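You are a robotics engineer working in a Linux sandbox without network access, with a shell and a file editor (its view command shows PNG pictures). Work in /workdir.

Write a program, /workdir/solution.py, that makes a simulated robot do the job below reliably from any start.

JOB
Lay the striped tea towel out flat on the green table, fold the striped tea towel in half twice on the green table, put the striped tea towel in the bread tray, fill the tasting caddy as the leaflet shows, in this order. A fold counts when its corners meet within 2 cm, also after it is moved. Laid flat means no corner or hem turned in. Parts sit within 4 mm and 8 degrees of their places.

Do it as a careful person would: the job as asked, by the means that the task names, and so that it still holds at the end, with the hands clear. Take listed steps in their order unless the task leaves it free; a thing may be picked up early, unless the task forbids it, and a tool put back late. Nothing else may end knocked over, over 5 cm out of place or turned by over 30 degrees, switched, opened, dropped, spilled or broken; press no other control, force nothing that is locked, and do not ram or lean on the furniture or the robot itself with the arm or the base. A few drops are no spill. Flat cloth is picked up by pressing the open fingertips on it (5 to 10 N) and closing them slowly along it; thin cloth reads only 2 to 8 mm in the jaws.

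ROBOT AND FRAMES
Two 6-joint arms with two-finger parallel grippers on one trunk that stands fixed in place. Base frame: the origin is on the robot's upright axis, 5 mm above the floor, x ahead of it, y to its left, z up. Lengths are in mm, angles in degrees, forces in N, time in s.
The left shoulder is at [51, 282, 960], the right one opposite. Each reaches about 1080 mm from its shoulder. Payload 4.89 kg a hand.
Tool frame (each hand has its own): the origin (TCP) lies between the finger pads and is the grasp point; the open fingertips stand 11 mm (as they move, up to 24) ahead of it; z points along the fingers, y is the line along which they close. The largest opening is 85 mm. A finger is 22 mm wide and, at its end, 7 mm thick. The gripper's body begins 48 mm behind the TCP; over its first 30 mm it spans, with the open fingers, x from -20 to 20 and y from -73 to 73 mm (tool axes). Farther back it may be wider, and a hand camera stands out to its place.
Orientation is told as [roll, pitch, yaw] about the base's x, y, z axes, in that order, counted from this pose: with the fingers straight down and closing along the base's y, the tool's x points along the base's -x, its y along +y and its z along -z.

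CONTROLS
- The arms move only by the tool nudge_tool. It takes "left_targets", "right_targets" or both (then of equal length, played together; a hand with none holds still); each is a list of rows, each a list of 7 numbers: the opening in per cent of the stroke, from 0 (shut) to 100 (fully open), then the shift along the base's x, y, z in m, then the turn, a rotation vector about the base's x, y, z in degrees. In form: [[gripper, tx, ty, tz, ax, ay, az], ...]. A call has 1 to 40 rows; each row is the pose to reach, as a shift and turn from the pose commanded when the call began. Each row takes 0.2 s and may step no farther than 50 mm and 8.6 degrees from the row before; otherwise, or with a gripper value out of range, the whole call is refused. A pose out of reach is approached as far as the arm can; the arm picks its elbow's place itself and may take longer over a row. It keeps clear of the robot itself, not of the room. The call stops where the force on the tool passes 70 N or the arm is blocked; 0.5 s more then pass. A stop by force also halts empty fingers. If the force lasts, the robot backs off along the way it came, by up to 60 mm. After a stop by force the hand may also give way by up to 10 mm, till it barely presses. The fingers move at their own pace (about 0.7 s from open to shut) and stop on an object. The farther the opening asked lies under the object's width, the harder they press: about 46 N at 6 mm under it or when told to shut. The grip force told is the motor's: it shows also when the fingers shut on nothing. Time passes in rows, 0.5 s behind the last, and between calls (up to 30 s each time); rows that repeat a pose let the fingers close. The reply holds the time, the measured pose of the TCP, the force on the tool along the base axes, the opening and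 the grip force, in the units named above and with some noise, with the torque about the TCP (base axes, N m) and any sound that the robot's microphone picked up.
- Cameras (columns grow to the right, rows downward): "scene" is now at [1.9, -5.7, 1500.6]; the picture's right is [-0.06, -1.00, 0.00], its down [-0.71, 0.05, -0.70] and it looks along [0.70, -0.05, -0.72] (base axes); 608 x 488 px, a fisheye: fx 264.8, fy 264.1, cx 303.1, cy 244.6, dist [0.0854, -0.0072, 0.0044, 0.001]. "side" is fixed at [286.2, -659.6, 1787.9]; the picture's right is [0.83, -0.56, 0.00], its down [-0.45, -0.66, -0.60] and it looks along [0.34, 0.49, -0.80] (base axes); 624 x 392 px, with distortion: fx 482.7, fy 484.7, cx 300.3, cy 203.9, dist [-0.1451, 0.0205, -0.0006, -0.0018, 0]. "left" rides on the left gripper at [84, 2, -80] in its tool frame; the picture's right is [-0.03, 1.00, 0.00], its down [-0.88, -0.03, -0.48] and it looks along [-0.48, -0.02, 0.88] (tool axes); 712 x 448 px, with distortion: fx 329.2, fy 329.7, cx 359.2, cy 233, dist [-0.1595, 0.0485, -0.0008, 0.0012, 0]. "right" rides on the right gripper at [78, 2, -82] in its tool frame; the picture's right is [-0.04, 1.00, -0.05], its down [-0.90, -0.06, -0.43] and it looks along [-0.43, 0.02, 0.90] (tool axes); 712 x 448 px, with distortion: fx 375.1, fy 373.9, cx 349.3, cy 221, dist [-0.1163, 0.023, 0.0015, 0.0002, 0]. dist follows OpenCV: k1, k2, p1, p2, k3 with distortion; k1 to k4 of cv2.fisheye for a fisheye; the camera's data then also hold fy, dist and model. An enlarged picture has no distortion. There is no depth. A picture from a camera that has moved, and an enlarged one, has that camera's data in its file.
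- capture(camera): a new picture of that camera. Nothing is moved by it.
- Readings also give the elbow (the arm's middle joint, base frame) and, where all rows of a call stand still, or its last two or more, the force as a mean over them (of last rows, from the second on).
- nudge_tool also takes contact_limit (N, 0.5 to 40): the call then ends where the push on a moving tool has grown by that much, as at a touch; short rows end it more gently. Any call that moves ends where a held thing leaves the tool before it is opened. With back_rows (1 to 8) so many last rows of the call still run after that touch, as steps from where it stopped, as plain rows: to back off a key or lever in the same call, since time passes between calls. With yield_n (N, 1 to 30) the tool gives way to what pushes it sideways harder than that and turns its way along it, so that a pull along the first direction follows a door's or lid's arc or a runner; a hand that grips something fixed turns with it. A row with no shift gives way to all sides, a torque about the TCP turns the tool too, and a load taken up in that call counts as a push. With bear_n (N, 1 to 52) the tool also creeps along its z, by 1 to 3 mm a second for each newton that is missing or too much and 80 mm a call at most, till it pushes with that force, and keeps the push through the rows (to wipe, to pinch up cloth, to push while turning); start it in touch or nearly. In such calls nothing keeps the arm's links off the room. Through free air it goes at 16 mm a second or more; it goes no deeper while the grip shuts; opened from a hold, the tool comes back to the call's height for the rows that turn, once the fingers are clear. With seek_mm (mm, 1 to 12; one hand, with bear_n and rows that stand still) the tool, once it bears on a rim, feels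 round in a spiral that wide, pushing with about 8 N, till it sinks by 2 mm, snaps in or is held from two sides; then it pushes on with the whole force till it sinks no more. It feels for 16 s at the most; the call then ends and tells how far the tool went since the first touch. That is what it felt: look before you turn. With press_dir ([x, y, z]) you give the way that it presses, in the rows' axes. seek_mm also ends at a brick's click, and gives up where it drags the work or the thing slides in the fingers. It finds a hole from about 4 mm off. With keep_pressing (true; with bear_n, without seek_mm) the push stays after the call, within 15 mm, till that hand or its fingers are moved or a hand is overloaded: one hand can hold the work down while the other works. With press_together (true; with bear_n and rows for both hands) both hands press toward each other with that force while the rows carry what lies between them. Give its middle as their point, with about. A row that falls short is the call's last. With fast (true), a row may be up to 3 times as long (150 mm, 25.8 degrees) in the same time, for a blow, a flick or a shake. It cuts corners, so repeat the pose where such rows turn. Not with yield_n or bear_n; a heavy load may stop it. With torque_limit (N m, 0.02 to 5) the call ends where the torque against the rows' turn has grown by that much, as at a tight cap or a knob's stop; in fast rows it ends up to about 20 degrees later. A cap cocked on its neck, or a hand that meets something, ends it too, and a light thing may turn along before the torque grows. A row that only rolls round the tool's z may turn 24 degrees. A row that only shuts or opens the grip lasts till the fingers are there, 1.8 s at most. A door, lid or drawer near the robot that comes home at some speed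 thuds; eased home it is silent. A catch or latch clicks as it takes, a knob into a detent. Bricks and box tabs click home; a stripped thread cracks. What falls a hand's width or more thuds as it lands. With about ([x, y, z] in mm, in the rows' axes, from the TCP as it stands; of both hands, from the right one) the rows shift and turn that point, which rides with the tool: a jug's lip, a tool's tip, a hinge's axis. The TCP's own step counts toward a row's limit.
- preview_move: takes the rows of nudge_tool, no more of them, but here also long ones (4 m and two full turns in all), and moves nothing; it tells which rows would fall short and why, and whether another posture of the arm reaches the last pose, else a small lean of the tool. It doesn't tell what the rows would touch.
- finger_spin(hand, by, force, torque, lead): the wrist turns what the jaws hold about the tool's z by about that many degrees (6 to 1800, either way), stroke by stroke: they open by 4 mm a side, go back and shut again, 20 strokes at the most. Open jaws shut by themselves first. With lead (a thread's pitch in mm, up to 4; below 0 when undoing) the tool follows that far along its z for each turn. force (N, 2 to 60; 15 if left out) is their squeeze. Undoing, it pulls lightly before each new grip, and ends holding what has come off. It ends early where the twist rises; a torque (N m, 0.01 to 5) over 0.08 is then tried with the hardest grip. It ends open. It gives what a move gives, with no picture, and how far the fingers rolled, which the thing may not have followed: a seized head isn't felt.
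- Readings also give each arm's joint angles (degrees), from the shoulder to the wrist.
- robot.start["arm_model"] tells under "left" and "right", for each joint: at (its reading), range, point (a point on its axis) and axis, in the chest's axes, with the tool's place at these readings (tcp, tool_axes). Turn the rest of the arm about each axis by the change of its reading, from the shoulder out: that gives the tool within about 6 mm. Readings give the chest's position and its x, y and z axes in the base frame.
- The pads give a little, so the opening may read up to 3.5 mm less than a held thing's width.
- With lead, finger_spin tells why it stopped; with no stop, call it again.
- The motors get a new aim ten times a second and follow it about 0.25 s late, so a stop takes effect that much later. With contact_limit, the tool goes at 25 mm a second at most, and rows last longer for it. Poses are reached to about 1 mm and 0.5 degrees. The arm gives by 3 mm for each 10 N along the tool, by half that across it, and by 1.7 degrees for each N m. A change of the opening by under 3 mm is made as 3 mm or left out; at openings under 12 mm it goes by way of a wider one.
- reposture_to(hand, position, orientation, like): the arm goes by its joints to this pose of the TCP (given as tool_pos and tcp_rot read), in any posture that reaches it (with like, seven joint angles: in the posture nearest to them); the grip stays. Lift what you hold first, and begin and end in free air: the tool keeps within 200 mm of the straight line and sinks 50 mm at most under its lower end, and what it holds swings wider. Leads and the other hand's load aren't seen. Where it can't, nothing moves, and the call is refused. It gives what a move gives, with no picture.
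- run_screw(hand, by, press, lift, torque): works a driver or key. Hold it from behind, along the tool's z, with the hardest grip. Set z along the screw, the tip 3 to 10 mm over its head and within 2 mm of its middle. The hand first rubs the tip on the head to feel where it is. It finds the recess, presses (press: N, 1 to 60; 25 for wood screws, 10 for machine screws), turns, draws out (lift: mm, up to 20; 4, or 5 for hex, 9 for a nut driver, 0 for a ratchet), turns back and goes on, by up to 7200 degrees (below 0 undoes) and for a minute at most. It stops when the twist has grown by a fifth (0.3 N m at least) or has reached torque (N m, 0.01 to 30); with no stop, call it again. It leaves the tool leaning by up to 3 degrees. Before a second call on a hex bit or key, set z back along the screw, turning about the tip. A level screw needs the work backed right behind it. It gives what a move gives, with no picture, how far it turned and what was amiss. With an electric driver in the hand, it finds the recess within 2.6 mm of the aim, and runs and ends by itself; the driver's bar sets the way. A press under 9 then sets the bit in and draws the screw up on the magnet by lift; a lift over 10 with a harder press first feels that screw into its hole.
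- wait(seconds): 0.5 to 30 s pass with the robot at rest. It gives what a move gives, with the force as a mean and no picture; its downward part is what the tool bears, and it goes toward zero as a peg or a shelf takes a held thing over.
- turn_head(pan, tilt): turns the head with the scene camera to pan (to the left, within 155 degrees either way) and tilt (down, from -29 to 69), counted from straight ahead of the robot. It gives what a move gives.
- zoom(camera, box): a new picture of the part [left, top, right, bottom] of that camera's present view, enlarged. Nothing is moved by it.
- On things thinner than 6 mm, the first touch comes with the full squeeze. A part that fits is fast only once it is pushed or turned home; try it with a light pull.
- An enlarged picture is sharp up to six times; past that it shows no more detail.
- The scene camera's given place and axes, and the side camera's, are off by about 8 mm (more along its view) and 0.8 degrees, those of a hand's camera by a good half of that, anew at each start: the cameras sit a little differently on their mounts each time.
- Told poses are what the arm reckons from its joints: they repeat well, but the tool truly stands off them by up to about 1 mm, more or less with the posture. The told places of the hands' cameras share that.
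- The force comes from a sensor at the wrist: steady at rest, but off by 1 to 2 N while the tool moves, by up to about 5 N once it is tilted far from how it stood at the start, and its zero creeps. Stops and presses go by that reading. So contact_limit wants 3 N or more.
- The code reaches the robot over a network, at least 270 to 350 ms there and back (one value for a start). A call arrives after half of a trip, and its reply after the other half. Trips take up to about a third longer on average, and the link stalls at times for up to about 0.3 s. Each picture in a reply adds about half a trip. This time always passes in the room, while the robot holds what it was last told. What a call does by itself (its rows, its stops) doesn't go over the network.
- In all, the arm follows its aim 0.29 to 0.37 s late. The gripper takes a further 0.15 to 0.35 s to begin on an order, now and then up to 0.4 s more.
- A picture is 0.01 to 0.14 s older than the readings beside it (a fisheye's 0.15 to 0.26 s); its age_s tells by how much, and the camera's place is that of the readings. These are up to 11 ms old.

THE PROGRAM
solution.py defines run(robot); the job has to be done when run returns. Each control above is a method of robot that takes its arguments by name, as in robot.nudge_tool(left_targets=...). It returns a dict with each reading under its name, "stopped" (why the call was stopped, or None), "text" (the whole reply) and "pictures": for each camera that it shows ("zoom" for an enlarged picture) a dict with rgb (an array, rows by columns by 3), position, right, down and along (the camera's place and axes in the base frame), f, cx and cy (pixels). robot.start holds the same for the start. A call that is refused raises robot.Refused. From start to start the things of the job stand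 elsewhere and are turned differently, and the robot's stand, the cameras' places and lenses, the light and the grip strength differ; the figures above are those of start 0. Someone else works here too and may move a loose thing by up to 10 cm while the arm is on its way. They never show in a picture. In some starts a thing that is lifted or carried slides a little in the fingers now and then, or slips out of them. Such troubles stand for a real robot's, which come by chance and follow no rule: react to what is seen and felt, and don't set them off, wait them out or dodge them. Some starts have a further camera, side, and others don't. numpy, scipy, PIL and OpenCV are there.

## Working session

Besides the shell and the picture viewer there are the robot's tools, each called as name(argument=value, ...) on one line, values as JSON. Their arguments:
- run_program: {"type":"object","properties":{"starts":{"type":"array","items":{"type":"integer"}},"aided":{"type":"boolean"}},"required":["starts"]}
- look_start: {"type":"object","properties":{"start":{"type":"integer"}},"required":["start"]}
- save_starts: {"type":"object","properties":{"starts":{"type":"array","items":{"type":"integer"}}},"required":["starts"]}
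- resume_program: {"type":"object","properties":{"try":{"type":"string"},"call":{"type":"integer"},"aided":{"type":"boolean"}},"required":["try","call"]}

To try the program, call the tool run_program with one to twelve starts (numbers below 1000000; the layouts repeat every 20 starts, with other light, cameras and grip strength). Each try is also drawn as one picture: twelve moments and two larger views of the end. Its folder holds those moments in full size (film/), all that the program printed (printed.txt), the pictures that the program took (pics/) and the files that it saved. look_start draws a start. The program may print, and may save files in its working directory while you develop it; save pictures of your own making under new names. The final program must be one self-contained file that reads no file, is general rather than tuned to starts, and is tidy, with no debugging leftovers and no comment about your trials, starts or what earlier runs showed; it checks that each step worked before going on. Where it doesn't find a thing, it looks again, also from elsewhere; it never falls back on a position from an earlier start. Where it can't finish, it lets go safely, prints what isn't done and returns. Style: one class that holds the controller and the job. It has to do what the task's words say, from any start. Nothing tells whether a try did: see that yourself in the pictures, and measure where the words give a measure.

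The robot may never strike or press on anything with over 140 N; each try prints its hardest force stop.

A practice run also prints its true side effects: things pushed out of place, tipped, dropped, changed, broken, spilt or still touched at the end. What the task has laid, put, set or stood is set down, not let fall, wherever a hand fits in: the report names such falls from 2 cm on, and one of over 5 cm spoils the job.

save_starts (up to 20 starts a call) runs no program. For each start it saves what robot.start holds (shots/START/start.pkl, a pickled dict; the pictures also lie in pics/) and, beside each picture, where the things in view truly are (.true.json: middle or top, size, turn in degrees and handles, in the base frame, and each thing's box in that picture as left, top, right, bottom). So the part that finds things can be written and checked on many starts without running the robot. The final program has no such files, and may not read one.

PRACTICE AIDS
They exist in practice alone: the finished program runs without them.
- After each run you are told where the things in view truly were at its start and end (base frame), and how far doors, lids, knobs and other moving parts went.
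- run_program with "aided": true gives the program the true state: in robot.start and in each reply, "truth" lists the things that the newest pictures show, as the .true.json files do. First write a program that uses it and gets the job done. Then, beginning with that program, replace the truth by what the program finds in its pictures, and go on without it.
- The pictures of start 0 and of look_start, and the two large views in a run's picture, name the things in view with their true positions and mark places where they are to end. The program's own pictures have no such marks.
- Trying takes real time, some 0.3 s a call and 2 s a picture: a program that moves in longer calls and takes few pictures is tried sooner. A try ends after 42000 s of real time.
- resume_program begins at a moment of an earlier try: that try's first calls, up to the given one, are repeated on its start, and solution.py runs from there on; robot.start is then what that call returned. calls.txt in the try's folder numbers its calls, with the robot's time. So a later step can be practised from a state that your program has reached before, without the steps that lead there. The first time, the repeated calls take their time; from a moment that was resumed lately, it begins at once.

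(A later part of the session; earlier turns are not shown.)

```bash
cd /workdir && cat src/a_head.py src/m_motion.py
```

```text
"""Lay a tea towel flat, fold it twice, put it in the bread tray and fill the tasting caddy.

Lengths are in mm and angles in degrees, in the base frame, unless a name says otherwise.
"""
import functools
import itertools

import cv2
import numpy as np
from scipy import ndimage, optimize
from scipy.spatial.transform import Rotation

STEPS = ("lay the towel flat", "fold it twice", "put it in the bread tray", "fill the tasting caddy")
HANDS = ("left", "right")
SIDE = {"left": 1.0, "right": -1.0}
OTHER = {"left": "right", "right": "left"}
UP = np.array([0.0, 0.0, 1.0])
FINGERS_DOWN = np.diag([-1.0, 1.0, -1.0])
CELL = 2.5
LEVELS = np.array([3.0, 26.0, 36.0, 56.0, 90.0, 130.0, 175.0, 240.0, 330.0])


class Trouble(Exception):
    """A step of the job could not be done."""


# ---------------------------------------------------------------- geometry

def unit(v):
    v = np.asarray(v, float)
    return v / max(np.linalg.norm(v), 1e-9)


def dist(a, b):
    return float(np.linalg.norm(np.asarray(a, float) - b))


def heading(angle):
    return np.array([np.cos(np.radians(angle)), np.sin(np.radians(angle))])


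def bearing(v):
    return float(np.degrees(np.arctan2(v[1], v[0])))


def across(v):
    return np.array([-v[1], v[0]])


def wrap(angle, period=360.0):
    return (angle + period / 2) % period - period / 2


def at(xy, z):
    """Points of the plane, put at a height."""
    xy = np.asarray(xy, float)[..., :2]
    return np.concatenate([xy, np.broadcast_to(z, xy.shape[:-1])[..., None]], axis=-1)


def turn(rotvec):
    return Rotation.from_rotvec(rotvec, degrees=True).as_matrix()


def turn_between(a, b):
    return Rotation.from_matrix(b @ a.T).as_rotvec(degrees=True)


def attitude(yaw=0.0, lean=0.0, toward=0.0):
    """Tool axes: fingers down and turned by yaw, then leant so that they point toward a bearing."""
    return turn(-lean * at(across(heading(toward)), 0.0)) @ turn(yaw * UP) @ FINGERS_DOWN


def raised(hold, height):
    """A hold (see TeaTable.hold) that is so much higher."""
    return hold + height * np.eye(6)[2]


def tip_reach(opening):
    """How far the fingertips stand ahead of the TCP."""
    return float(np.interp(opening, [0, 35, 55, 70, 85], [24.0, 23.5, 20.5, 16.5, 11.0]))


@functools.lru_cache(64)
def finger_balls(opening):
    """Both fingers as balls (x, y, z, radius) in the tool frame."""
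    half, tip = opening / 2, tip_reach(opening)
    shape = [(6, half + 4, tip - 5, 5.5), (5, half + 6, tip - 18, 7), (4, half + 9, tip - 32, 10),
             (0, half + 18, tip - 50, 18), (0, 38 + 0.18 * opening, -60, 22)]
    return np.unique([(a * x, b * y, z, r) for x, y, z, r in shape for a in (1, -1) for b in (1, -1)], axis=0)


# ---------------------------------------------------------------- cameras

def project(view, points):
    """Pixels of base-frame points; points that the lens cannot see land far outside the picture."""
    q = (np.asarray(points, float) - view["origin"]) @ view["axes"].T
    depth = np.maximum(q[..., 2], 1e-6)
    x, y = q[..., 0] / depth, q[..., 1] / depth
    r2 = np.minimum(x * x + y * y, 1e4)
    k = view["dist"]
    if view["fisheye"]:
        r = np.sqrt(r2) + 1e-12
        t = np.arctan(r)
        gain = t * np.polyval([k[3], k[2], k[1], k[0], 1.0], t * t) / r
        u, v = x * gain, y * gain
    else:
        gain = np.polyval([k[4], k[1], k[0], 1.0], r2)
        u = x * gain + 2 * k[2] * x * y + k[3] * (r2 + 2 * x * x)
        v = y * gain + k[2] * (r2 + 2 * y * y) + 2 * k[3] * x * y
    pixels = np.stack([u, v], axis=-1) * view["focal"] + view["centre"]
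    return np.where((r2 > (30.0 if view["fisheye"] else 3.0))[..., None], -1e4, pixels)


def rays(view, pixels):
    """Unit directions, in the base frame, of pixels."""
    pixels = np.asarray(pixels, float).reshape(-1, 1, 2)
    lens = np.diag([*view["focal"], 1.0])
    lens[:2, 2] = view["centre"]
    if view["fisheye"]:
        flat = cv2.fisheye.undistortPoints(pixels, lens, view["dist"])
    else:
        flat = cv2.undistortPointsIter(pixels, lens, view["dist"], None, None, (cv2.TERM_CRITERIA_COUNT, 30, 0))
    directions = at(flat[:, 0], 1.0) @ view["axes"]
    return directions / np.linalg.norm(directions, axis=1, keepdims=True)


def make_view(picture, error=np.zeros(6)):
    """A picture with its camera model; error is the mount's shift and turn in the camera's axes."""
    axes = np.array([picture["right"], picture["down"], picture["along"]], float)
    return {"rgb": np.asarray(picture["rgb"], np.uint8),
            "origin": np.asarray(picture["position"], float) + error[:3] @ axes,
            "axes": turn(error[3:]) @ axes,
            "focal": np.array([picture["f"], picture.get("fy", picture["f"])], float),
            "centre": np.array([picture["cx"], picture["cy"]], float),
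            "dist": np.asarray(picture.get("dist", np.zeros(5)), float),
            "fisheye": picture.get("model") == "fisheye"}


def sample(view, points, image=None):
    """What the picture shows at a 2-D array of base-frame points, and which of them it covers."""
    image = view["rgb"] if image is None else image
    pixels = project(view, points).astype(np.float32)
    seen = np.all((pixels >= 0) & (pixels <= np.array(image.shape[1::-1]) - 1), axis=-1)
    if "hidden" in view:
        seen &= cv2.remap(view["hidden"], pixels, None, cv2.INTER_NEAREST) == 0
    return cv2.remap(image, pixels, None, cv2.INTER_LINEAR), seen


def grid(low, high, step=1.0):
    """Plane points of a map whose columns run along x and whose rows run along y."""
    return np.stack(np.meshgrid(np.arange(low[0], high[0], step), np.arange(low[1], high[1], step)), axis=-1)


def ball_gap(a, b):
    """The least distance between two sets of balls (x, y, z, radius)."""
    return float((np.linalg.norm(a[:, None, :3] - b[:, :3], axis=-1) - a[:, None, 3] - b[:, 3]).min())


class TeaTable:
    """The controller of both arms and the job."""

    def __init__(self, robot):
        self.robot = robot
        self.state = dict(robot.start)
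        self.aim = {hand: self.pose(hand) for hand in HANDS}
        self.opening = {hand: min(self.gap(hand), 85.0) for hand in HANDS}
        self.arm = {hand: self.measure_arm(hand) for hand in HANDS}
        self.mount = {camera: np.zeros(6) for camera in (*HANDS, "scene")}
        self.cells = grid((400, -800), (1350, 850), CELL)
        self.top = np.ones(self.cells.shape[:2], bool)
        self.floor = 750.0
        self.scale = 1.0
        self.parts = []
        self.edge = self.ahead = self.breadth = self.leaflet = None
        self.tray = self.caddy = self.bed = self.bed_depth = None
        self.tray_leeway = 38.0
        self.done = 0
        self.facing = dict.fromkeys(HANDS, 0.0)

    # ------------------------------------------------------------ arms

    def pose(self, hand):
        axes = Rotation.from_euler("xyz", self.state[hand + "_tcp_rot"], degrees=True).as_matrix()
        return np.array(self.state[hand + "_tool_pos"], float), axes @ FINGERS_DOWN

    def gap(self, hand):
        return float(self.state[hand + "_finger_gap"])

    def force(self, hand):
        return np.array(self.state[hand + "_wrist_force"], float)

    def measure_arm(self, hand):
        """The arm's link lengths and the place of its camera."""
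        model = self.robot.start["arm_model"][hand]
        point, axis = np.array(model["point"]), np.array(model["axis"])
        upper, lower = (np.linalg.norm(np.cross(point[a] - point[b], axis[1])) for a, b in ((1, 3), (3, 4)))
        position, axes = self.pose(hand)
        camera = self.robot.start["pictures"][hand]
        return {"base": point[0] + self.state["chest position"], "upper": upper, "lower": lower,
                "offset": (point[5] - point[0]) @ axis[1],
                "wrist": abs((point[6] - point[5]) @ axis[5]),
                "tool": abs((point[5] - model["tcp"]) @ axis[6]),
                "camera": (np.array(camera["position"]) - 14 * np.array(camera["along"]) - position) @ axes}

    def play(self, rows, **options):
        """Send rows of (position, axes, opening) for one or both hands; tell whether they ran to the end."""
        count = len(next(iter(rows.values())))
        for first in range(0, max(count - 1, 1), 39):
            batch = {hand: rows[hand][first:first + 40] for hand in rows}
            targets = {hand + "_targets": [[float(np.clip(opening / 0.85, 0, 100)),
                                            *((position - self.aim[hand][0]) / 1000).tolist(),
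                                            *turn_between(self.aim[hand][1], axes).tolist()]
                                           for position, axes, opening in batch[hand]] for hand in batch}
            self.state.update(self.robot.nudge_tool(**targets, **options))
            short = False
            for hand in batch:
                position, axes, self.opening[hand] = batch[hand][-1]
                reached, reached_axes = self.pose(hand)
                off = max(dist(position, reached) / 2.5, np.linalg.norm(turn_between(axes, reached_axes)) / 1.5)
                short |= off > 2 and "bear_n" not in options
                share = 1.0 if off > 1 or self.state["stopped"] else 0.3
                self.aim[hand] = (position + share * (reached - position),
                                  turn(share * turn_between(axes, reached_axes)) @ axes)
            if short or self.state["stopped"]:
                return False
        return True

    def move(self, paths, speed=220.0, settle=0, **options):
        """Lead hands together through equally many (position, axes, opening) waypoints; None keeps a value."""
        rows = {hand: [] for hand in paths}
        last = {hand: (*self.aim[hand], self.opening[hand]) for hand in paths}
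        for waypoints in zip(*paths.values()):
            goal = {hand: tuple(old if new is None else new for old, new in zip(last[hand], waypoint))
                    for hand, waypoint in zip(paths, waypoints)}
            spin = {hand: turn_between(last[hand][1], goal[hand][1]) for hand in paths}
            count = int(max(max(dist(goal[hand][0], last[hand][0]) / (0.2 * speed),
                                np.linalg.norm(spin[hand]) / 7.5) for hand in paths)) + 1
            for hand in paths:
                shift = goal[hand][0] - last[hand][0]
                rows[hand] += [(last[hand][0] + shift * k / count, turn(spin[hand] * k / count) @ last[hand][1],
                                goal[hand][2]) for k in range(1, count + 1)]
            last = goal
        return self.play({hand: rows[hand] + rows[hand][-1:] * settle for hand in rows}, **options)

    def wrist_joints(self, hand, position, axes):
        """The three wrist joints' places at a tool pose, from the tool inward."""
        arm = self.arm[hand]
        last = position - arm["tool"] * axes[:, 2]
        out = (last - arm["base"])[:2]
        swing = np.degrees(np.arcsin(np.clip(arm["offset"] / np.linalg.norm(out), -1, 1)))
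        normal = at(across(heading(bearing(out) - swing)), 0.0)
        middle = last - arm["wrist"] * unit(np.cross(axes[:, 2], normal))
        return last, middle, middle - arm["offset"] * normal

    def slack(self, hand, position, axes):
        """How much farther the arm could stretch at a tool pose."""
        arm = self.arm[hand]
        return arm["upper"] + arm["lower"] - dist(self.wrist_joints(hand, position, axes)[2], arm["base"])

    def outward(self, hand, place):
        """The bearing of a place from the arm's base."""
        return bearing(place[:2] - self.arm[hand]["base"][:2])

    def balls(self, hand, position, axes, opening):
        """Hand, wrist and the end of the forearm at a tool pose, as balls (x, y, z, radius)."""
        arm = self.arm[hand]
        tool = np.vstack([finger_balls(opening), [*arm["camera"], 27],
                          [(0, 0, -z, r) for z, r in ((75, 36), (115, 55), (160, 42), (200, 42), (248, 48))]])
        last, middle, first = self.wrist_joints(hand, position, axes)
        span = min(dist(first, arm["base"]), arm["upper"] + arm["lower"])
        inward = unit(arm["base"] - first)
        cosine = (span ** 2 + arm["lower"] ** 2 - arm["upper"] ** 2) / (2 * span * arm["lower"])
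        forearm = cosine * inward + np.sqrt(max(1 - cosine ** 2, 0)) * unit(UP - inward[2] * inward)
        wrist = [(last + middle) / 2, middle, (middle + first) / 2, *(first + k * forearm for k in (0, 70, 140, 210))]
        return np.vstack([np.c_[position + tool[:, :3] @ axes.T, tool[:, 3]], np.c_[wrist, np.full(len(wrist), 50.0)]])

    def fingertips(self, place, height, axes, opening):
        """The waypoint that has the fingertips' lowest edge at this height over a place on the table."""
        overhang = 11 * abs(axes[2, 0]) + (opening / 2 + 7) * abs(axes[2, 1])
        return at(place, self.floor + height + overhang) - tip_reach(opening) * axes[:, 2], axes, opening

    def travel(self, goals, height=130.0, **options):
        """Bring hands to waypoints by way of a height over the table, turning each wrist within its range."""
        paths = {}
        spins = {hand: self.wrist_yaw(hand, *goal[:2]) - self.wrist_yaw(hand, *self.aim[hand])
                 for hand, goal in goals.items()}
        shares = np.linspace(0, 1, 3 + int(max(map(abs, spins.values())) / 23))
        for hand, (position, axes, opening) in goals.items():
            start, start_axes = self.aim[hand]
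            lifted, over = (at(p, max(p[2], self.floor + height)) for p in (start, position))
            tilt = turn_between(start_axes, turn(-spins[hand] * UP) @ axes)
            paths[hand] = []
            for share in shares:
                between = turn(share * spins[hand] * UP) @ turn(share * tilt) @ start_axes
                point = lifted + share * (over - lifted)
                while self.slack(hand, point, between) < 6:
                    point = point + 4 * unit(self.arm[hand]["base"] - point) * [1, 1, 0.2]
                paths[hand].append((point, between, opening if share else None))
            paths[hand].append((position, None, None))
        return self.move(paths, **options) and self.arrived(goals)

    def arrived(self, goals):
        return all(dist(self.pose(hand)[0], goal[0]) < 4 for hand, goal in goals.items())

    def rest(self, hand):
        """A waypoint out of the way of the other arm and of the head's view."""
        return self.arm[hand]["base"] + [420, SIDE[hand] * 110, 110], attitude(), 85.0

    def look(self, camera, around=None):
        """A new view with the table's shade; with base-frame points given, one that is enlarged on them."""
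        view = self.tinted(self.unmasked(camera, self.robot.capture(camera=camera)["pictures"][camera]))
        if around is None:
            return view
        pixels = np.clip(project(view, around), 0, view["rgb"].shape[1::-1])
        box = np.r_[np.floor(pixels.min(axis=0)), np.ceil(pixels.max(axis=0))].astype(int)
        if min(box[2:] - box[:2]) < 20:
            return view
        return self.tinted(self.unmasked(camera, self.robot.zoom(camera=camera, box=box.tolist())["pictures"]["zoom"]))

    def unmasked(self, camera, picture, stance=None):
        """The view of a picture, without the parts that the camera's own fingers and the other arm hide."""
        view = make_view(picture, self.mount[camera])
        if camera in HANDS:
            stance = stance or self.stance()
            position, axes, opening = stance[camera]
            view["hidden"] = np.zeros(view["rgb"].shape[:2], np.uint8)
            half, tip = opening / 2, tip_reach(opening)
            finger = [(14, half - 3, tip + 3), (14, half + 12, tip + 3), (15, half - 3, tip - 40), (16, half + 24, tip - 40)]
            links = finger[2:] + [(22, 5, -50), (22, 76, -50), (20, half + 35, tip - 48)]
            bodies = [np.array([(a * x, side * y, z) for x, y, z in shape for a in (1, -1)]) @ axes.T + position
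                      for shape, side in itertools.product((finger, links), (1, -1))]
            sphere = np.vstack([np.roll(at(ring(16), 0.0), k, axis=1) for k in range(3)])
            bodies += [ball[:3] + 1.15 * ball[3] * sphere for ball in self.balls(OTHER[camera], *stance[OTHER[camera]])]
            for pixels in (project(view, body) for body in bodies):
                if (pixels[:, 0] > -1e3).sum() > 2:
                    cv2.fillConvexPoly(view["hidden"], cv2.convexHull(pixels[pixels[:, 0] > -1e3].astype(np.int32)), 1)
        return view

    def wrist_yaw(self, hand, position, axes):
        """The tool's yaw, counted without a jump over the range of the arm's last joint."""
        straight = self.straight(hand, position, axes)
        return straight + wrap(bearing([axes[1, 1] - axes[0, 0], -axes[1, 0] - axes[0, 1]]) - straight)

    def straight(self, hand, position, axes):
        """The yaw at which the arm's last joint is in the middle of its range."""
        return self.outward(hand, self.wrist_joints(hand, position, axes)[2])

    def stance(self):
        """Both hands' poses and openings."""
        return {hand: (*self.pose(hand), self.gap(hand)) for hand in HANDS}
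```

```bash
cd /workdir && cat src/q_cloth.py
```

```text
    # ------------------------------------------------------------ handling cloth
    # A "hold" is the fingertips' x, y and height over the table, the yaw, and the lean as a plane vector.

    def waypoint(self, hold, opening):
        return self.fingertips(hold[:2], hold[2], attitude(hold[3], np.hypot(*hold[4:]), bearing(hold[4:])), opening)

    def hold(self, hand):
        """The hold that a hand has now."""
        position, axes = self.aim[hand]
        tip = position + tip_reach(self.opening[hand]) * axes[:, 2]
        height = position[2] - self.fingertips(tip, 0.0, axes, self.opening[hand])[0][2]
        lean = np.degrees(np.arccos(min(-axes[2, 2], 1.0))) * unit(axes[:2, 2])
        return np.array([*tip[:2], height, self.wrist_yaw(hand, position, axes), *lean])

    def ease(self, holds, before, ground):
        """Lean the hands, near to what the holds wish, so that they reach and keep off each other and the things."""
        def leant(leans):
            return {hand: np.r_[holds[hand][:4], lean] for hand, lean in zip(holds, leans.reshape(-1, 2))}

        def faults(leans):
            poses = {hand: (*self.aim[hand], self.opening[hand]) for hand in HANDS}
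            poses.update({hand: self.waypoint(hold, self.opening[hand]) for hand, hold in leant(leans).items()})
            balls = {hand: self.balls(hand, *poses[hand]) for hand in HANDS}
            short = [22 - ball_gap(*balls.values())]
            for hand in holds:
                bulk = balls[hand][balls[hand][:, 3] > 20]
                short += [2 * (14 - self.slack(hand, *poses[hand][:2])),
                          10 - (bulk[:, 2] - bulk[:, 3] - self.floor - ground[self.cell_of(bulk)]).min()]
            return np.r_[np.maximum(short, 0), 0.15 * (leans - wish), 0.15 * (leans - start)]

        wish, start = (np.concatenate([source[hand][4:] for hand in holds]) for source in (holds, before))
        return leant(optimize.least_squares(faults, start + 0.1, xtol=1e-3, ftol=1e-3, max_nfev=25).x)

    def lead(self, tracks, **options):
        """Lead the fingertips through equally many holds, over what is in their way; tell whether they got there."""
        ground = cv2.dilate(self.relief(self.parts), disc(30 / CELL))
        ground[self.on_table(self.cells)[..., 0] < -45] = -500
        lowest = 1.25 * cv2.dilate(self.relief(self.parts), disc(18 / CELL))
        last = eased = {hand: self.hold(hand) for hand in tracks}
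        paths = {hand: [] for hand in tracks}
        for holds in zip(*tracks.values()):
            change = {hand: np.asarray(hold) - last[hand] for hand, hold in zip(tracks, holds)}
            count = 1 + int(max(max(np.linalg.norm(c[:3]) / 80, abs(c[3]) / 15) for c in change.values()))
            for left in range(count, 0, -1):
                clear = {}
                for hand in tracks:
                    step = change[hand] / count
                    last = {**last, hand: last[hand] + step}
                    near = last[hand][:2] + np.linspace(-1, left > 1, 17)[:, None] * step[:2]
                    clear[hand] = np.r_[last[hand][:2], max(last[hand][2], *lowest[self.cell_of(near)]), last[hand][3:]]
                eased = self.ease(clear, eased, ground)
                for hand in tracks:
                    paths[hand].append(self.waypoint(eased[hand], self.opening[hand]))
        return self.move(paths, **options) and self.arrived({hand: path[-1] for hand, path in paths.items()})

    def pinch_choices(self, hand, place, yaw, strict, room):
        """The holds in which a hand can pinch at a place, as (cost, hold, balls), the best first."""
        choices = []
        for spin, lean in itertools.product(range(-180, 180, 15), (0, 12, -12, 22, -22, 30, -30, -38)):
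            pose = self.fingertips(place, 2.0, attitude(yaw + spin, lean, yaw + spin), PINCH)
            turned = self.wrist_yaw(hand, *pose[:2])
            if self.slack(hand, pose[0] + 50 * UP, pose[1]) > 8 and abs(turned - self.straight(hand, *pose[:2])) < 155:
                balls = self.balls(hand, *pose)
                free = self.clearance(room, balls)
                if free > 2:
                    cost = strict * abs(wrap(spin, 180)) + 0.05 * abs(spin) + 0.7 * abs(lean) + 3 * max(12 - free, 0)
                    choices.append((cost, np.array([*place, 0.0, turned, *lean * heading(turned)]), balls))
        return sorted(choices, key=lambda choice: choice[0])

    def plan_pinch(self, spots, hands=HANDS, strict=0.3):
        """Hands and holds, in the order of one or two (place, yaw) spots, for pinching there; or None."""
        room, plans = self.room_map(self.relief(self.parts)), []
        for order in itertools.permutations(hands, len(spots)):
            crossed = -sum(SIDE[hand] * self.on_table(place)[1] for hand, (place, _) in zip(order, spots))
            if crossed > 60 and len(spots) > 1:
                continue
            choices = [self.pinch_choices(hand, *spot, strict, room) for hand, spot in zip(order, spots)]
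            if len(spots) == 1:
                other = OTHER[order[0]]
                pose = (*self.aim[other], 0.0) if self.has_cloth(other) else self.rest(other)
                choices.append([(0.0, None, self.balls(other, *pose))])
            for pick in sorted(itertools.product(*choices), key=lambda p: p[0][0] + p[1][0]):
                if ball_gap(pick[0][2], pick[1][2]) > 16:
                    plans.append((pick[0][0] + pick[1][0] + 0.2 * crossed,
                                  {hand: choice[1] for hand, choice in zip(order, pick)}))
                    break
        return min(plans, key=lambda plan: plan[0], default=(0, None))[1]

    def has_cloth(self, hand):
        return self.opening[hand] == 0 and self.gap(hand) > 0.45

    def pinch(self, holds, opening):
        """From above, press the open fingertips on the cloth and close them slowly; tell whether all have hold of it."""
        paths = {hand: [self.waypoint(raised(hold, height), opening) for height in (50, 13)]
                 for hand, hold in holds.items()}
        self.move(paths, speed=120)
        if not self.arrived({hand: path[-1] for hand, path in paths.items()}):
            return False
        openings = [opening] * 7 + [*np.arange(opening, 14, -7.5), 0.0, 0.0]
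        self.play({hand: [(*self.aim[hand], width) for width in openings] for hand in holds}, **PRESS)
        return all(self.has_cloth(hand) for hand in holds)

    def let_go(self, hands, opening=PINCH):
        """Open the fingers and draw them out of the cloth."""
        holds = {hand: self.hold(hand) for hand in hands}
        self.move({hand: [self.waypoint(hold, opening)] for hand, hold in holds.items()}, settle=2)
        self.lead({hand: [hold + [*-share * hold[4:], height, 0, 0, 0] for share, height in ((0.8, 14), (1, 90))]
                   for hand, hold in holds.items()}, speed=80)

    def hover(self, holds):
        """Bring open hands over their holds; a hand with nothing to do rests."""
        goals = {hand: self.rest(hand) for hand in HANDS if not self.has_cloth(hand)}
        for hand, hold in holds.items():
            goals[hand] = self.waypoint(hold + [-10, 35 * SIDE[hand], 125, 0, 0, 0], PINCH)
        self.travel(goals, settle=1)

    def holders(self):
        return [hand for hand in HANDS if self.has_cloth(hand)]

    def take_overhang(self, lefts, facing=None):
        """Grip cloth that stands over the table's near edge by its faces, which leaves no crease."""
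        def lower_tip(hand, depth, height, opening):
            axes = attitude(self.ahead + self.facing[hand], EDGE_LEAN, self.ahead)
            upward = axes[:, 1] * np.sign(axes[2, 1])
            tip = at(self.spot(depth, lefts[hand]), self.floor + height)
            return tip + opening / 2 * upward - tip_reach(opening) * axes[:, 2], axes, opening

        def through(*stages, **options):
            return self.move({hand: [lower_tip(hand, *stage) for stage in stages] for hand in lefts}, **options)

        self.facing.update({hand: facing or -SIDE[hand] * 90 for hand in lefts})
        if not self.travel({hand: lower_tip(hand, -45, 40, 76.0) for hand in lefts}):
            return False
        through((-45, -36, 76.0), (-16, -36, 76.0), speed=120)
        through((-4, -36, 76.0), speed=25, contact_limit=4)
        through((-4, 4, 76.0), speed=60)
        through(*[(-3, 9, opening) for opening in (66.0, 56.0, 46.0, 36.0, 26.0, 16.0, 0.0)], settle=2)
        return all(self.has_cloth(hand) for hand in lefts)

    def carry_line(self, holds, *stages, **options):
        """Lead hands as one through stages of (middle, height, turn from the holds, lean); tell whether all hold on."""
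        middle = np.mean([hold[:2] for hold in holds.values()], axis=0)
        self.lead({hand: [np.array([*placed(hold[:2] - middle, place, spin), height, hold[3] + spin, *lean])
                          for place, height, spin, lean in stages] for hand, hold in holds.items()}, **options)
        return len(self.holders()) == len(holds)

    def poise(self, strokes, openings):
        """Bring the fingertips just over the starts of strokes, leant so as to reach their ends; tell if they got there."""
        starts, ends = ({hand: np.array([*strokes[hand][k], height, self.hold(hand)[3], 0, 0]) for hand in HANDS}
                        for k, height in ((0, 13), (-1, 50)))
        self.move({hand: [(None, None, openings.get(hand, 0.0))] for hand in HANDS})
        for hand, end in self.ease(ends, ends, np.zeros(self.top.shape)).items():
            starts[hand][4:] = 1.15 * end[4:]
        return self.lead({hand: [raised(hold, 50), hold] for hand, hold in starts.items()}, speed=180)

    def lift_off(self):
        self.move({hand: [(self.aim[hand][0] + 40 * UP, None, None), (self.aim[hand][0] + 60 * UP, None, 14.0)]
                   for hand in HANDS}, speed=120)

    def rub(self, strokes):
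        """Press both hands' shut fingers on the cloth and draw it along strokes of equally many points."""
        if self.poise(strokes, {}):
            legs = np.linalg.norm(np.diff(list(strokes.values()), axis=1), axis=-1).max(axis=0)
            rows = {hand: [stroke[0]] * 5 for hand, stroke in strokes.items()}
            for (k, leg), hand in itertools.product(enumerate(legs), strokes):
                rows[hand] += list(np.linspace(*strokes[hand][k:k + 2], 3 + int(leg / max(6, legs.sum() / 28))))
            self.play({hand: [(self.aim[hand][0] + at(point - points[0], 0), self.aim[hand][1], 0.0) for point in points]
                       for hand, points in rows.items()}, **PRESS)
        self.lift_off()

    def sweep(self, corner, hem, side):
        """Hold the towel down with one hand, and with the other stroke open a corner that is turned up."""
        hand, holder = HANDS if hem @ heading(self.ahead + 90) < 0 else HANDS[::-1]
        inward = unit(hem + side)
        if self.poise({hand: [corner + 75 * inward], holder: [corner + 190 * hem + 70 * side]}, {holder: 24.0}):
            self.move({holder: [(None, None, None)]}, settle=7, keep_pressing=True, **PRESS)
            self.lead({hand: [np.r_[corner + way * inward, 5, self.hold(hand)[3:]] for way in (75, -10)]}, speed=40)
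        self.lift_off()

    def slide(self, hand, middle, yaw, goal, spin, opening=85.0):
        """Press a hand's open fingertips on the towel, and slide and turn it; a hand that holds it goes along."""
        if not self.travel({hand: self.fingertips(middle, 16, attitude(yaw), opening)}):
            return False
        for _ in range(3):
            self.move({hand: [(None, None, None)]}, settle=6, **PRESS)
            if self.force(hand)[2] > 6.5:
                break
        shift = at(goal - middle, 0.0)
        paths = {other: [(self.aim[other][0] + shift, None, None)] for other in self.holders()}
        position, axes = self.aim[hand]
        self.move({**paths, hand: [(position + shift - len(paths) * UP, turn(spin * UP) @ axes, None)]},
                  speed=50, **({} if paths else PRESS))
        self.move({hand: [(self.aim[hand][0] + 60 * UP, None, None)]}, speed=120)
        return True

    def slide_towel(self, middle, direction, goal, spin):
        """Slide and turn the towel with the left hand's fingertips, set in a line along a direction."""
        outward = self.outward("left", middle)
        self.travel({"right": self.rest("right")})
        self.slide("left", middle, wrap(direction + 90 + spin / 2 - outward, 180) + outward - spin / 2, goal, spin)
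```

```bash
cd /workdir && cat src/s_fold.py
```

```text
    # ------------------------------------------------------------ folding

    def halve(self, towel, corners, layers):
        """Lift the towel by its middle line, so that the halves hang together, and draw them onto the table."""
        crease = unit(corners[0] + corners[3] - corners[1] - corners[2])
        holds = self.plan_pinch([(hem_point(towel, corners.mean(axis=0), way) - 22 * way, bearing(-way))
                                 for way in (crease, -crease)], strict=3)
        if not holds:
            return
        self.hover(holds)
        if self.bare_cells([self.look("left")], cloth_points(towel, 8)[None, ::20], NAP)[0].mean() > 0.05:
            return
        lacking = holds
        for attempt in range(3):
            self.pinch(lacking, PINCH + 10 * (layers - 1) + 5 * attempt)
            self.debug("pinched", [self.gap(hand) for hand in HANDS])
            lacking = {hand: holds[hand] for hand in holds if not self.has_cloth(hand) or self.gap(hand) < 1.8 * layers - 0.9}
            if not lacking:
                break
        left, right = holds["left"][:2], holds["right"][:2]
        middle, spin = (left + right) / 2, wrap(self.ahead + 90 - bearing(left - right))
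        hang, before, back = dist(corners[0], corners[3]) / 2, self.spot(-45, self.bed), -heading(self.ahead)
        up = [(middle + share * (before - middle), hang + 50, share * spin, 0 * back) for share in np.linspace(0, 1, 5)]
        down = [(self.spot(depth, self.bed), height, spin, lean * back)
                for depth, height, lean in ((40, 45, 16), (hang, 22, 40), (hang + 30, 4, 40))]
        if (len(self.holders()) == 2 and self.carry_line(holds, up[0], speed=80, settle=1) and self.debug("up") is None
                and self.carry_line(holds, *up[1:], (before, 70, spin, 0 * back), speed=110, settle=2)
                and self.carry_line(holds, *down, speed=90, settle=1)):
            self.let_go(HANDS, 22.0)
        self.put_down()

    def fold(self, towel, layers):
        """Halve the towel's longer side; tell how it lies then and by how much its outline is too large for that."""
        for _ in range(3):
            corners, area = np.roll(self.corners_of(towel), layers - 1, axis=0), towel["mask"].sum()
            self.halve(towel, corners, layers)
            towel = self.see_towel(130.0)
            if towel["mask"].sum() < 0.85 * area:
                break
        excess = side_lengths(self.corners_of(towel)) - side_lengths(corners).mean(axis=1, keepdims=True) * [[0.5], [1]]
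        self.debug("folded", excess.ravel(), side_lengths(corners).ravel())
        return towel, max(2 * abs(excess[0]).max(), abs(excess[1, 0]))

    # ------------------------------------------------------------ into the tray

    def take_packet(self, towel):
        """Turn the folded towel's open short side to the robot, slide it over the edge and grip all its layers."""
        corners = self.corners_of(towel)
        long = bearing(corners[3] + corners[0] - corners[2] - corners[1])
        self.slide_towel(corners.mean(axis=0), long, self.spot(125, self.bed), wrap(self.ahead - long))
        for _ in range(3):
            corners = self.corners_of(self.haul_in(self.see_towel(130.0)))
            middle, long = corners.mean(axis=0), bearing(corners[3] + corners[2] - corners[0] - corners[1])
            length = side_lengths(corners)[0].mean()
            self.slide_towel(middle, long, self.spot(length / 2 - OVERHANG - 2, self.bed), wrap(self.ahead - long))
            if self.take_overhang({"left": self.bed}):
                return length
            self.let_go(["left"])
        raise Trouble("the folded towel could not be gripped")

    def put_in_tray(self, towel):
        """Let the folded towel hang beyond the tray and draw it in over the far rim; tell whether it lies inside."""
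        length = self.take_packet(towel)
        self.debug("taken")
        holds, hang, ahead = {"left": self.hold("left")}, length - 22, heading(self.ahead)
        start = holds["left"][:2]
        self.carry_line(holds, (start + 60 * ahead, 100, 0, EDGE_LEAN * ahead),
                        (start + 100 * ahead, hang + 60, 0, 25 * ahead), speed=80, settle=1)
        for last in (False, True):
            middle, angle, room, _ = self.tray
            spin = wrap(angle - self.ahead, 180)
            way = heading(self.ahead + spin)
            rim = middle + (room / 2 - 5) * way
            self.carry_line(holds, (rim + 45 * way, hang + 60, spin, 25 * way), speed=100, settle=2)
            if last or not self.things_moved([self.look("left")]):
                break
            self.travel({"right": self.vantage("right", self.spot(200, self.bed + 90), self.ahead + 90, 400, 8, 32)})
            self.tray = find_tray(self.look("right"), self.floor, middle - 330, middle + 330) or self.tray
            self.travel({"right": self.rest("right")})
        self.carry_line(holds, (rim + 45 * way, hang + 4, spin, 25 * way), speed=100, settle=1)
        self.debug("hang")
        end = min(room - 46, (room + length) / 2 - 15)
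        self.carry_line(holds, *[(rim - inside * way, height, spin, EDGE_LEAN * way) for inside, height in
                                 ((0.25 * hang, 0.8 * hang), (0.7 * hang, 0.35 * hang + 10), (end, 22))], speed=70, settle=1)
        self.let_go(["left"], 18.0)
        return self.lies_in_tray(towel["mask"].sum())

    def lies_in_tray(self, area):
        """Whether white cloth of about this area shows inside the tray's rim, and none on it."""
        middle = self.tray[0]
        self.swing("left", self.vantage("left", middle, self.outward("left", middle), 400, 12, 12), settle=1)
        view = self.look("left")
        image, seen = sample(view, at(self.cells, self.floor + TRAY_HEIGHT))
        tint = shades(image) - view["table"]
        white = seen & ~is_wood(tint) & ~is_table(tint)
        tray = self.covers(*self.tray)
        inside, outside = (CELL ** 2 * white[part].sum() for part in (tray, grow(tray, 20 / CELL) & ~tray & self.top))
        self.debug("tray", inside / area, outside / area)
        return inside > 0.45 * area and outside < 0.1 * area

    # ------------------------------------------------------------ the caddy

    def see_caddy(self):
        """Look down on the caddy, note where it and the parts stand, and tell the view."""
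        for yaw, height in ((0, 310), (40, 340), (-40, 360), (70, 380)):
            middle = self.caddy[:2]
            self.swing("right", self.vantage("right", middle, self.outward("right", middle) + yaw, height, 10), settle=2)
            view = self.look("right")
            fit, clarity = fit_caddy(view, self.floor, self.caddy)
            self.debug("caddy", fit - self.caddy, clarity)
            if clarity < CADDY_CLARITY or dist(fit[:2], middle) > 3:
                fit = next(iter(self.caddies([view], middle - 230, middle + 230)), None)
            if fit is not None:
                self.caddy = fit
                self.note_parts([view], middle - 260, middle + 260)
                for part in self.parts:
                    if part["foot"]:
                        self.centre(part, view)
                return view
        raise Trouble("the caddy was not found")

    def fill_caddy(self):
        """Stand the pots in the row away from the labels, then each jar by the label of its colour."""
        view = self.see_caddy()
        (*_, facing, _), kinds = read_labels(view, self.floor, self.caddy)
        for _ in range(18):
            sockets = placed(SOCKETS * self.caddy[3], self.caddy[:2], facing + wrap(self.caddy[2] - facing, 180))
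            loose, empty = self.parts, []
            for kind, socket in zip(kinds, sockets):
                others = [part for part in loose if part["kind"] != kind or dist(part["place"], socket) > 3.5]
                if len(others) == len(loose):
                    empty.append((kind, socket))
                loose = others
            self.debug("fill", kinds, [min(dist(p["place"], s) for s in sockets) for p in self.parts])
            if not empty:
                return
            kind, socket = empty[0]
            part = min((p for p in loose if p["kind"] == kind), key=lambda p: dist(p["place"], socket), default=None)
            if part is None or not self.carry_part(part, socket, SOCKET_FLOOR * self.scale):
                self.see_things()
            self.see_caddy()
        raise Trouble("not all the parts sit in the caddy")

    # ------------------------------------------------------------ the job

    def stow_towel(self):
        """Lay the towel flat, fold it twice and put it in the tray, beginning again where a step fails."""
        for tolerance in (26, 30, 36):
            self.done = 0
            towel = self.lay_flat()
            self.done = 1
            for layers in (1, 2):
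                towel, error = self.fold(towel, layers)
                if error > tolerance:
                    break
            else:
                self.done = 2
                if self.put_in_tray(towel):
                    self.done = 3
                    return
        raise Trouble("the towel does not come to lie as it should")

    def withdraw(self):
        """Set down what is held and take both hands clear."""
        self.put_down()
        for hand in HANDS:
            if self.holds_part(hand):
                self.move({hand: [(self.aim[hand][0] - 150 * UP, None, None)]}, speed=25, contact_limit=5)
                self.release_part(hand)
        self.travel({hand: self.rest(hand) for hand in HANDS})

    def work(self):
        """Do the whole job, or say what is left of it."""
        try:
            self.survey()
            self.make_room()
            self.stow_towel()
            self.fill_caddy()
        except (Trouble, self.robot.Refused) as trouble:
            print(f"Stopped, since {trouble}. Not done: {'; '.join(STEPS[self.done:])}.")
        finally:
            self.withdraw()


def run(robot):
    TeaTable(robot).work()
```

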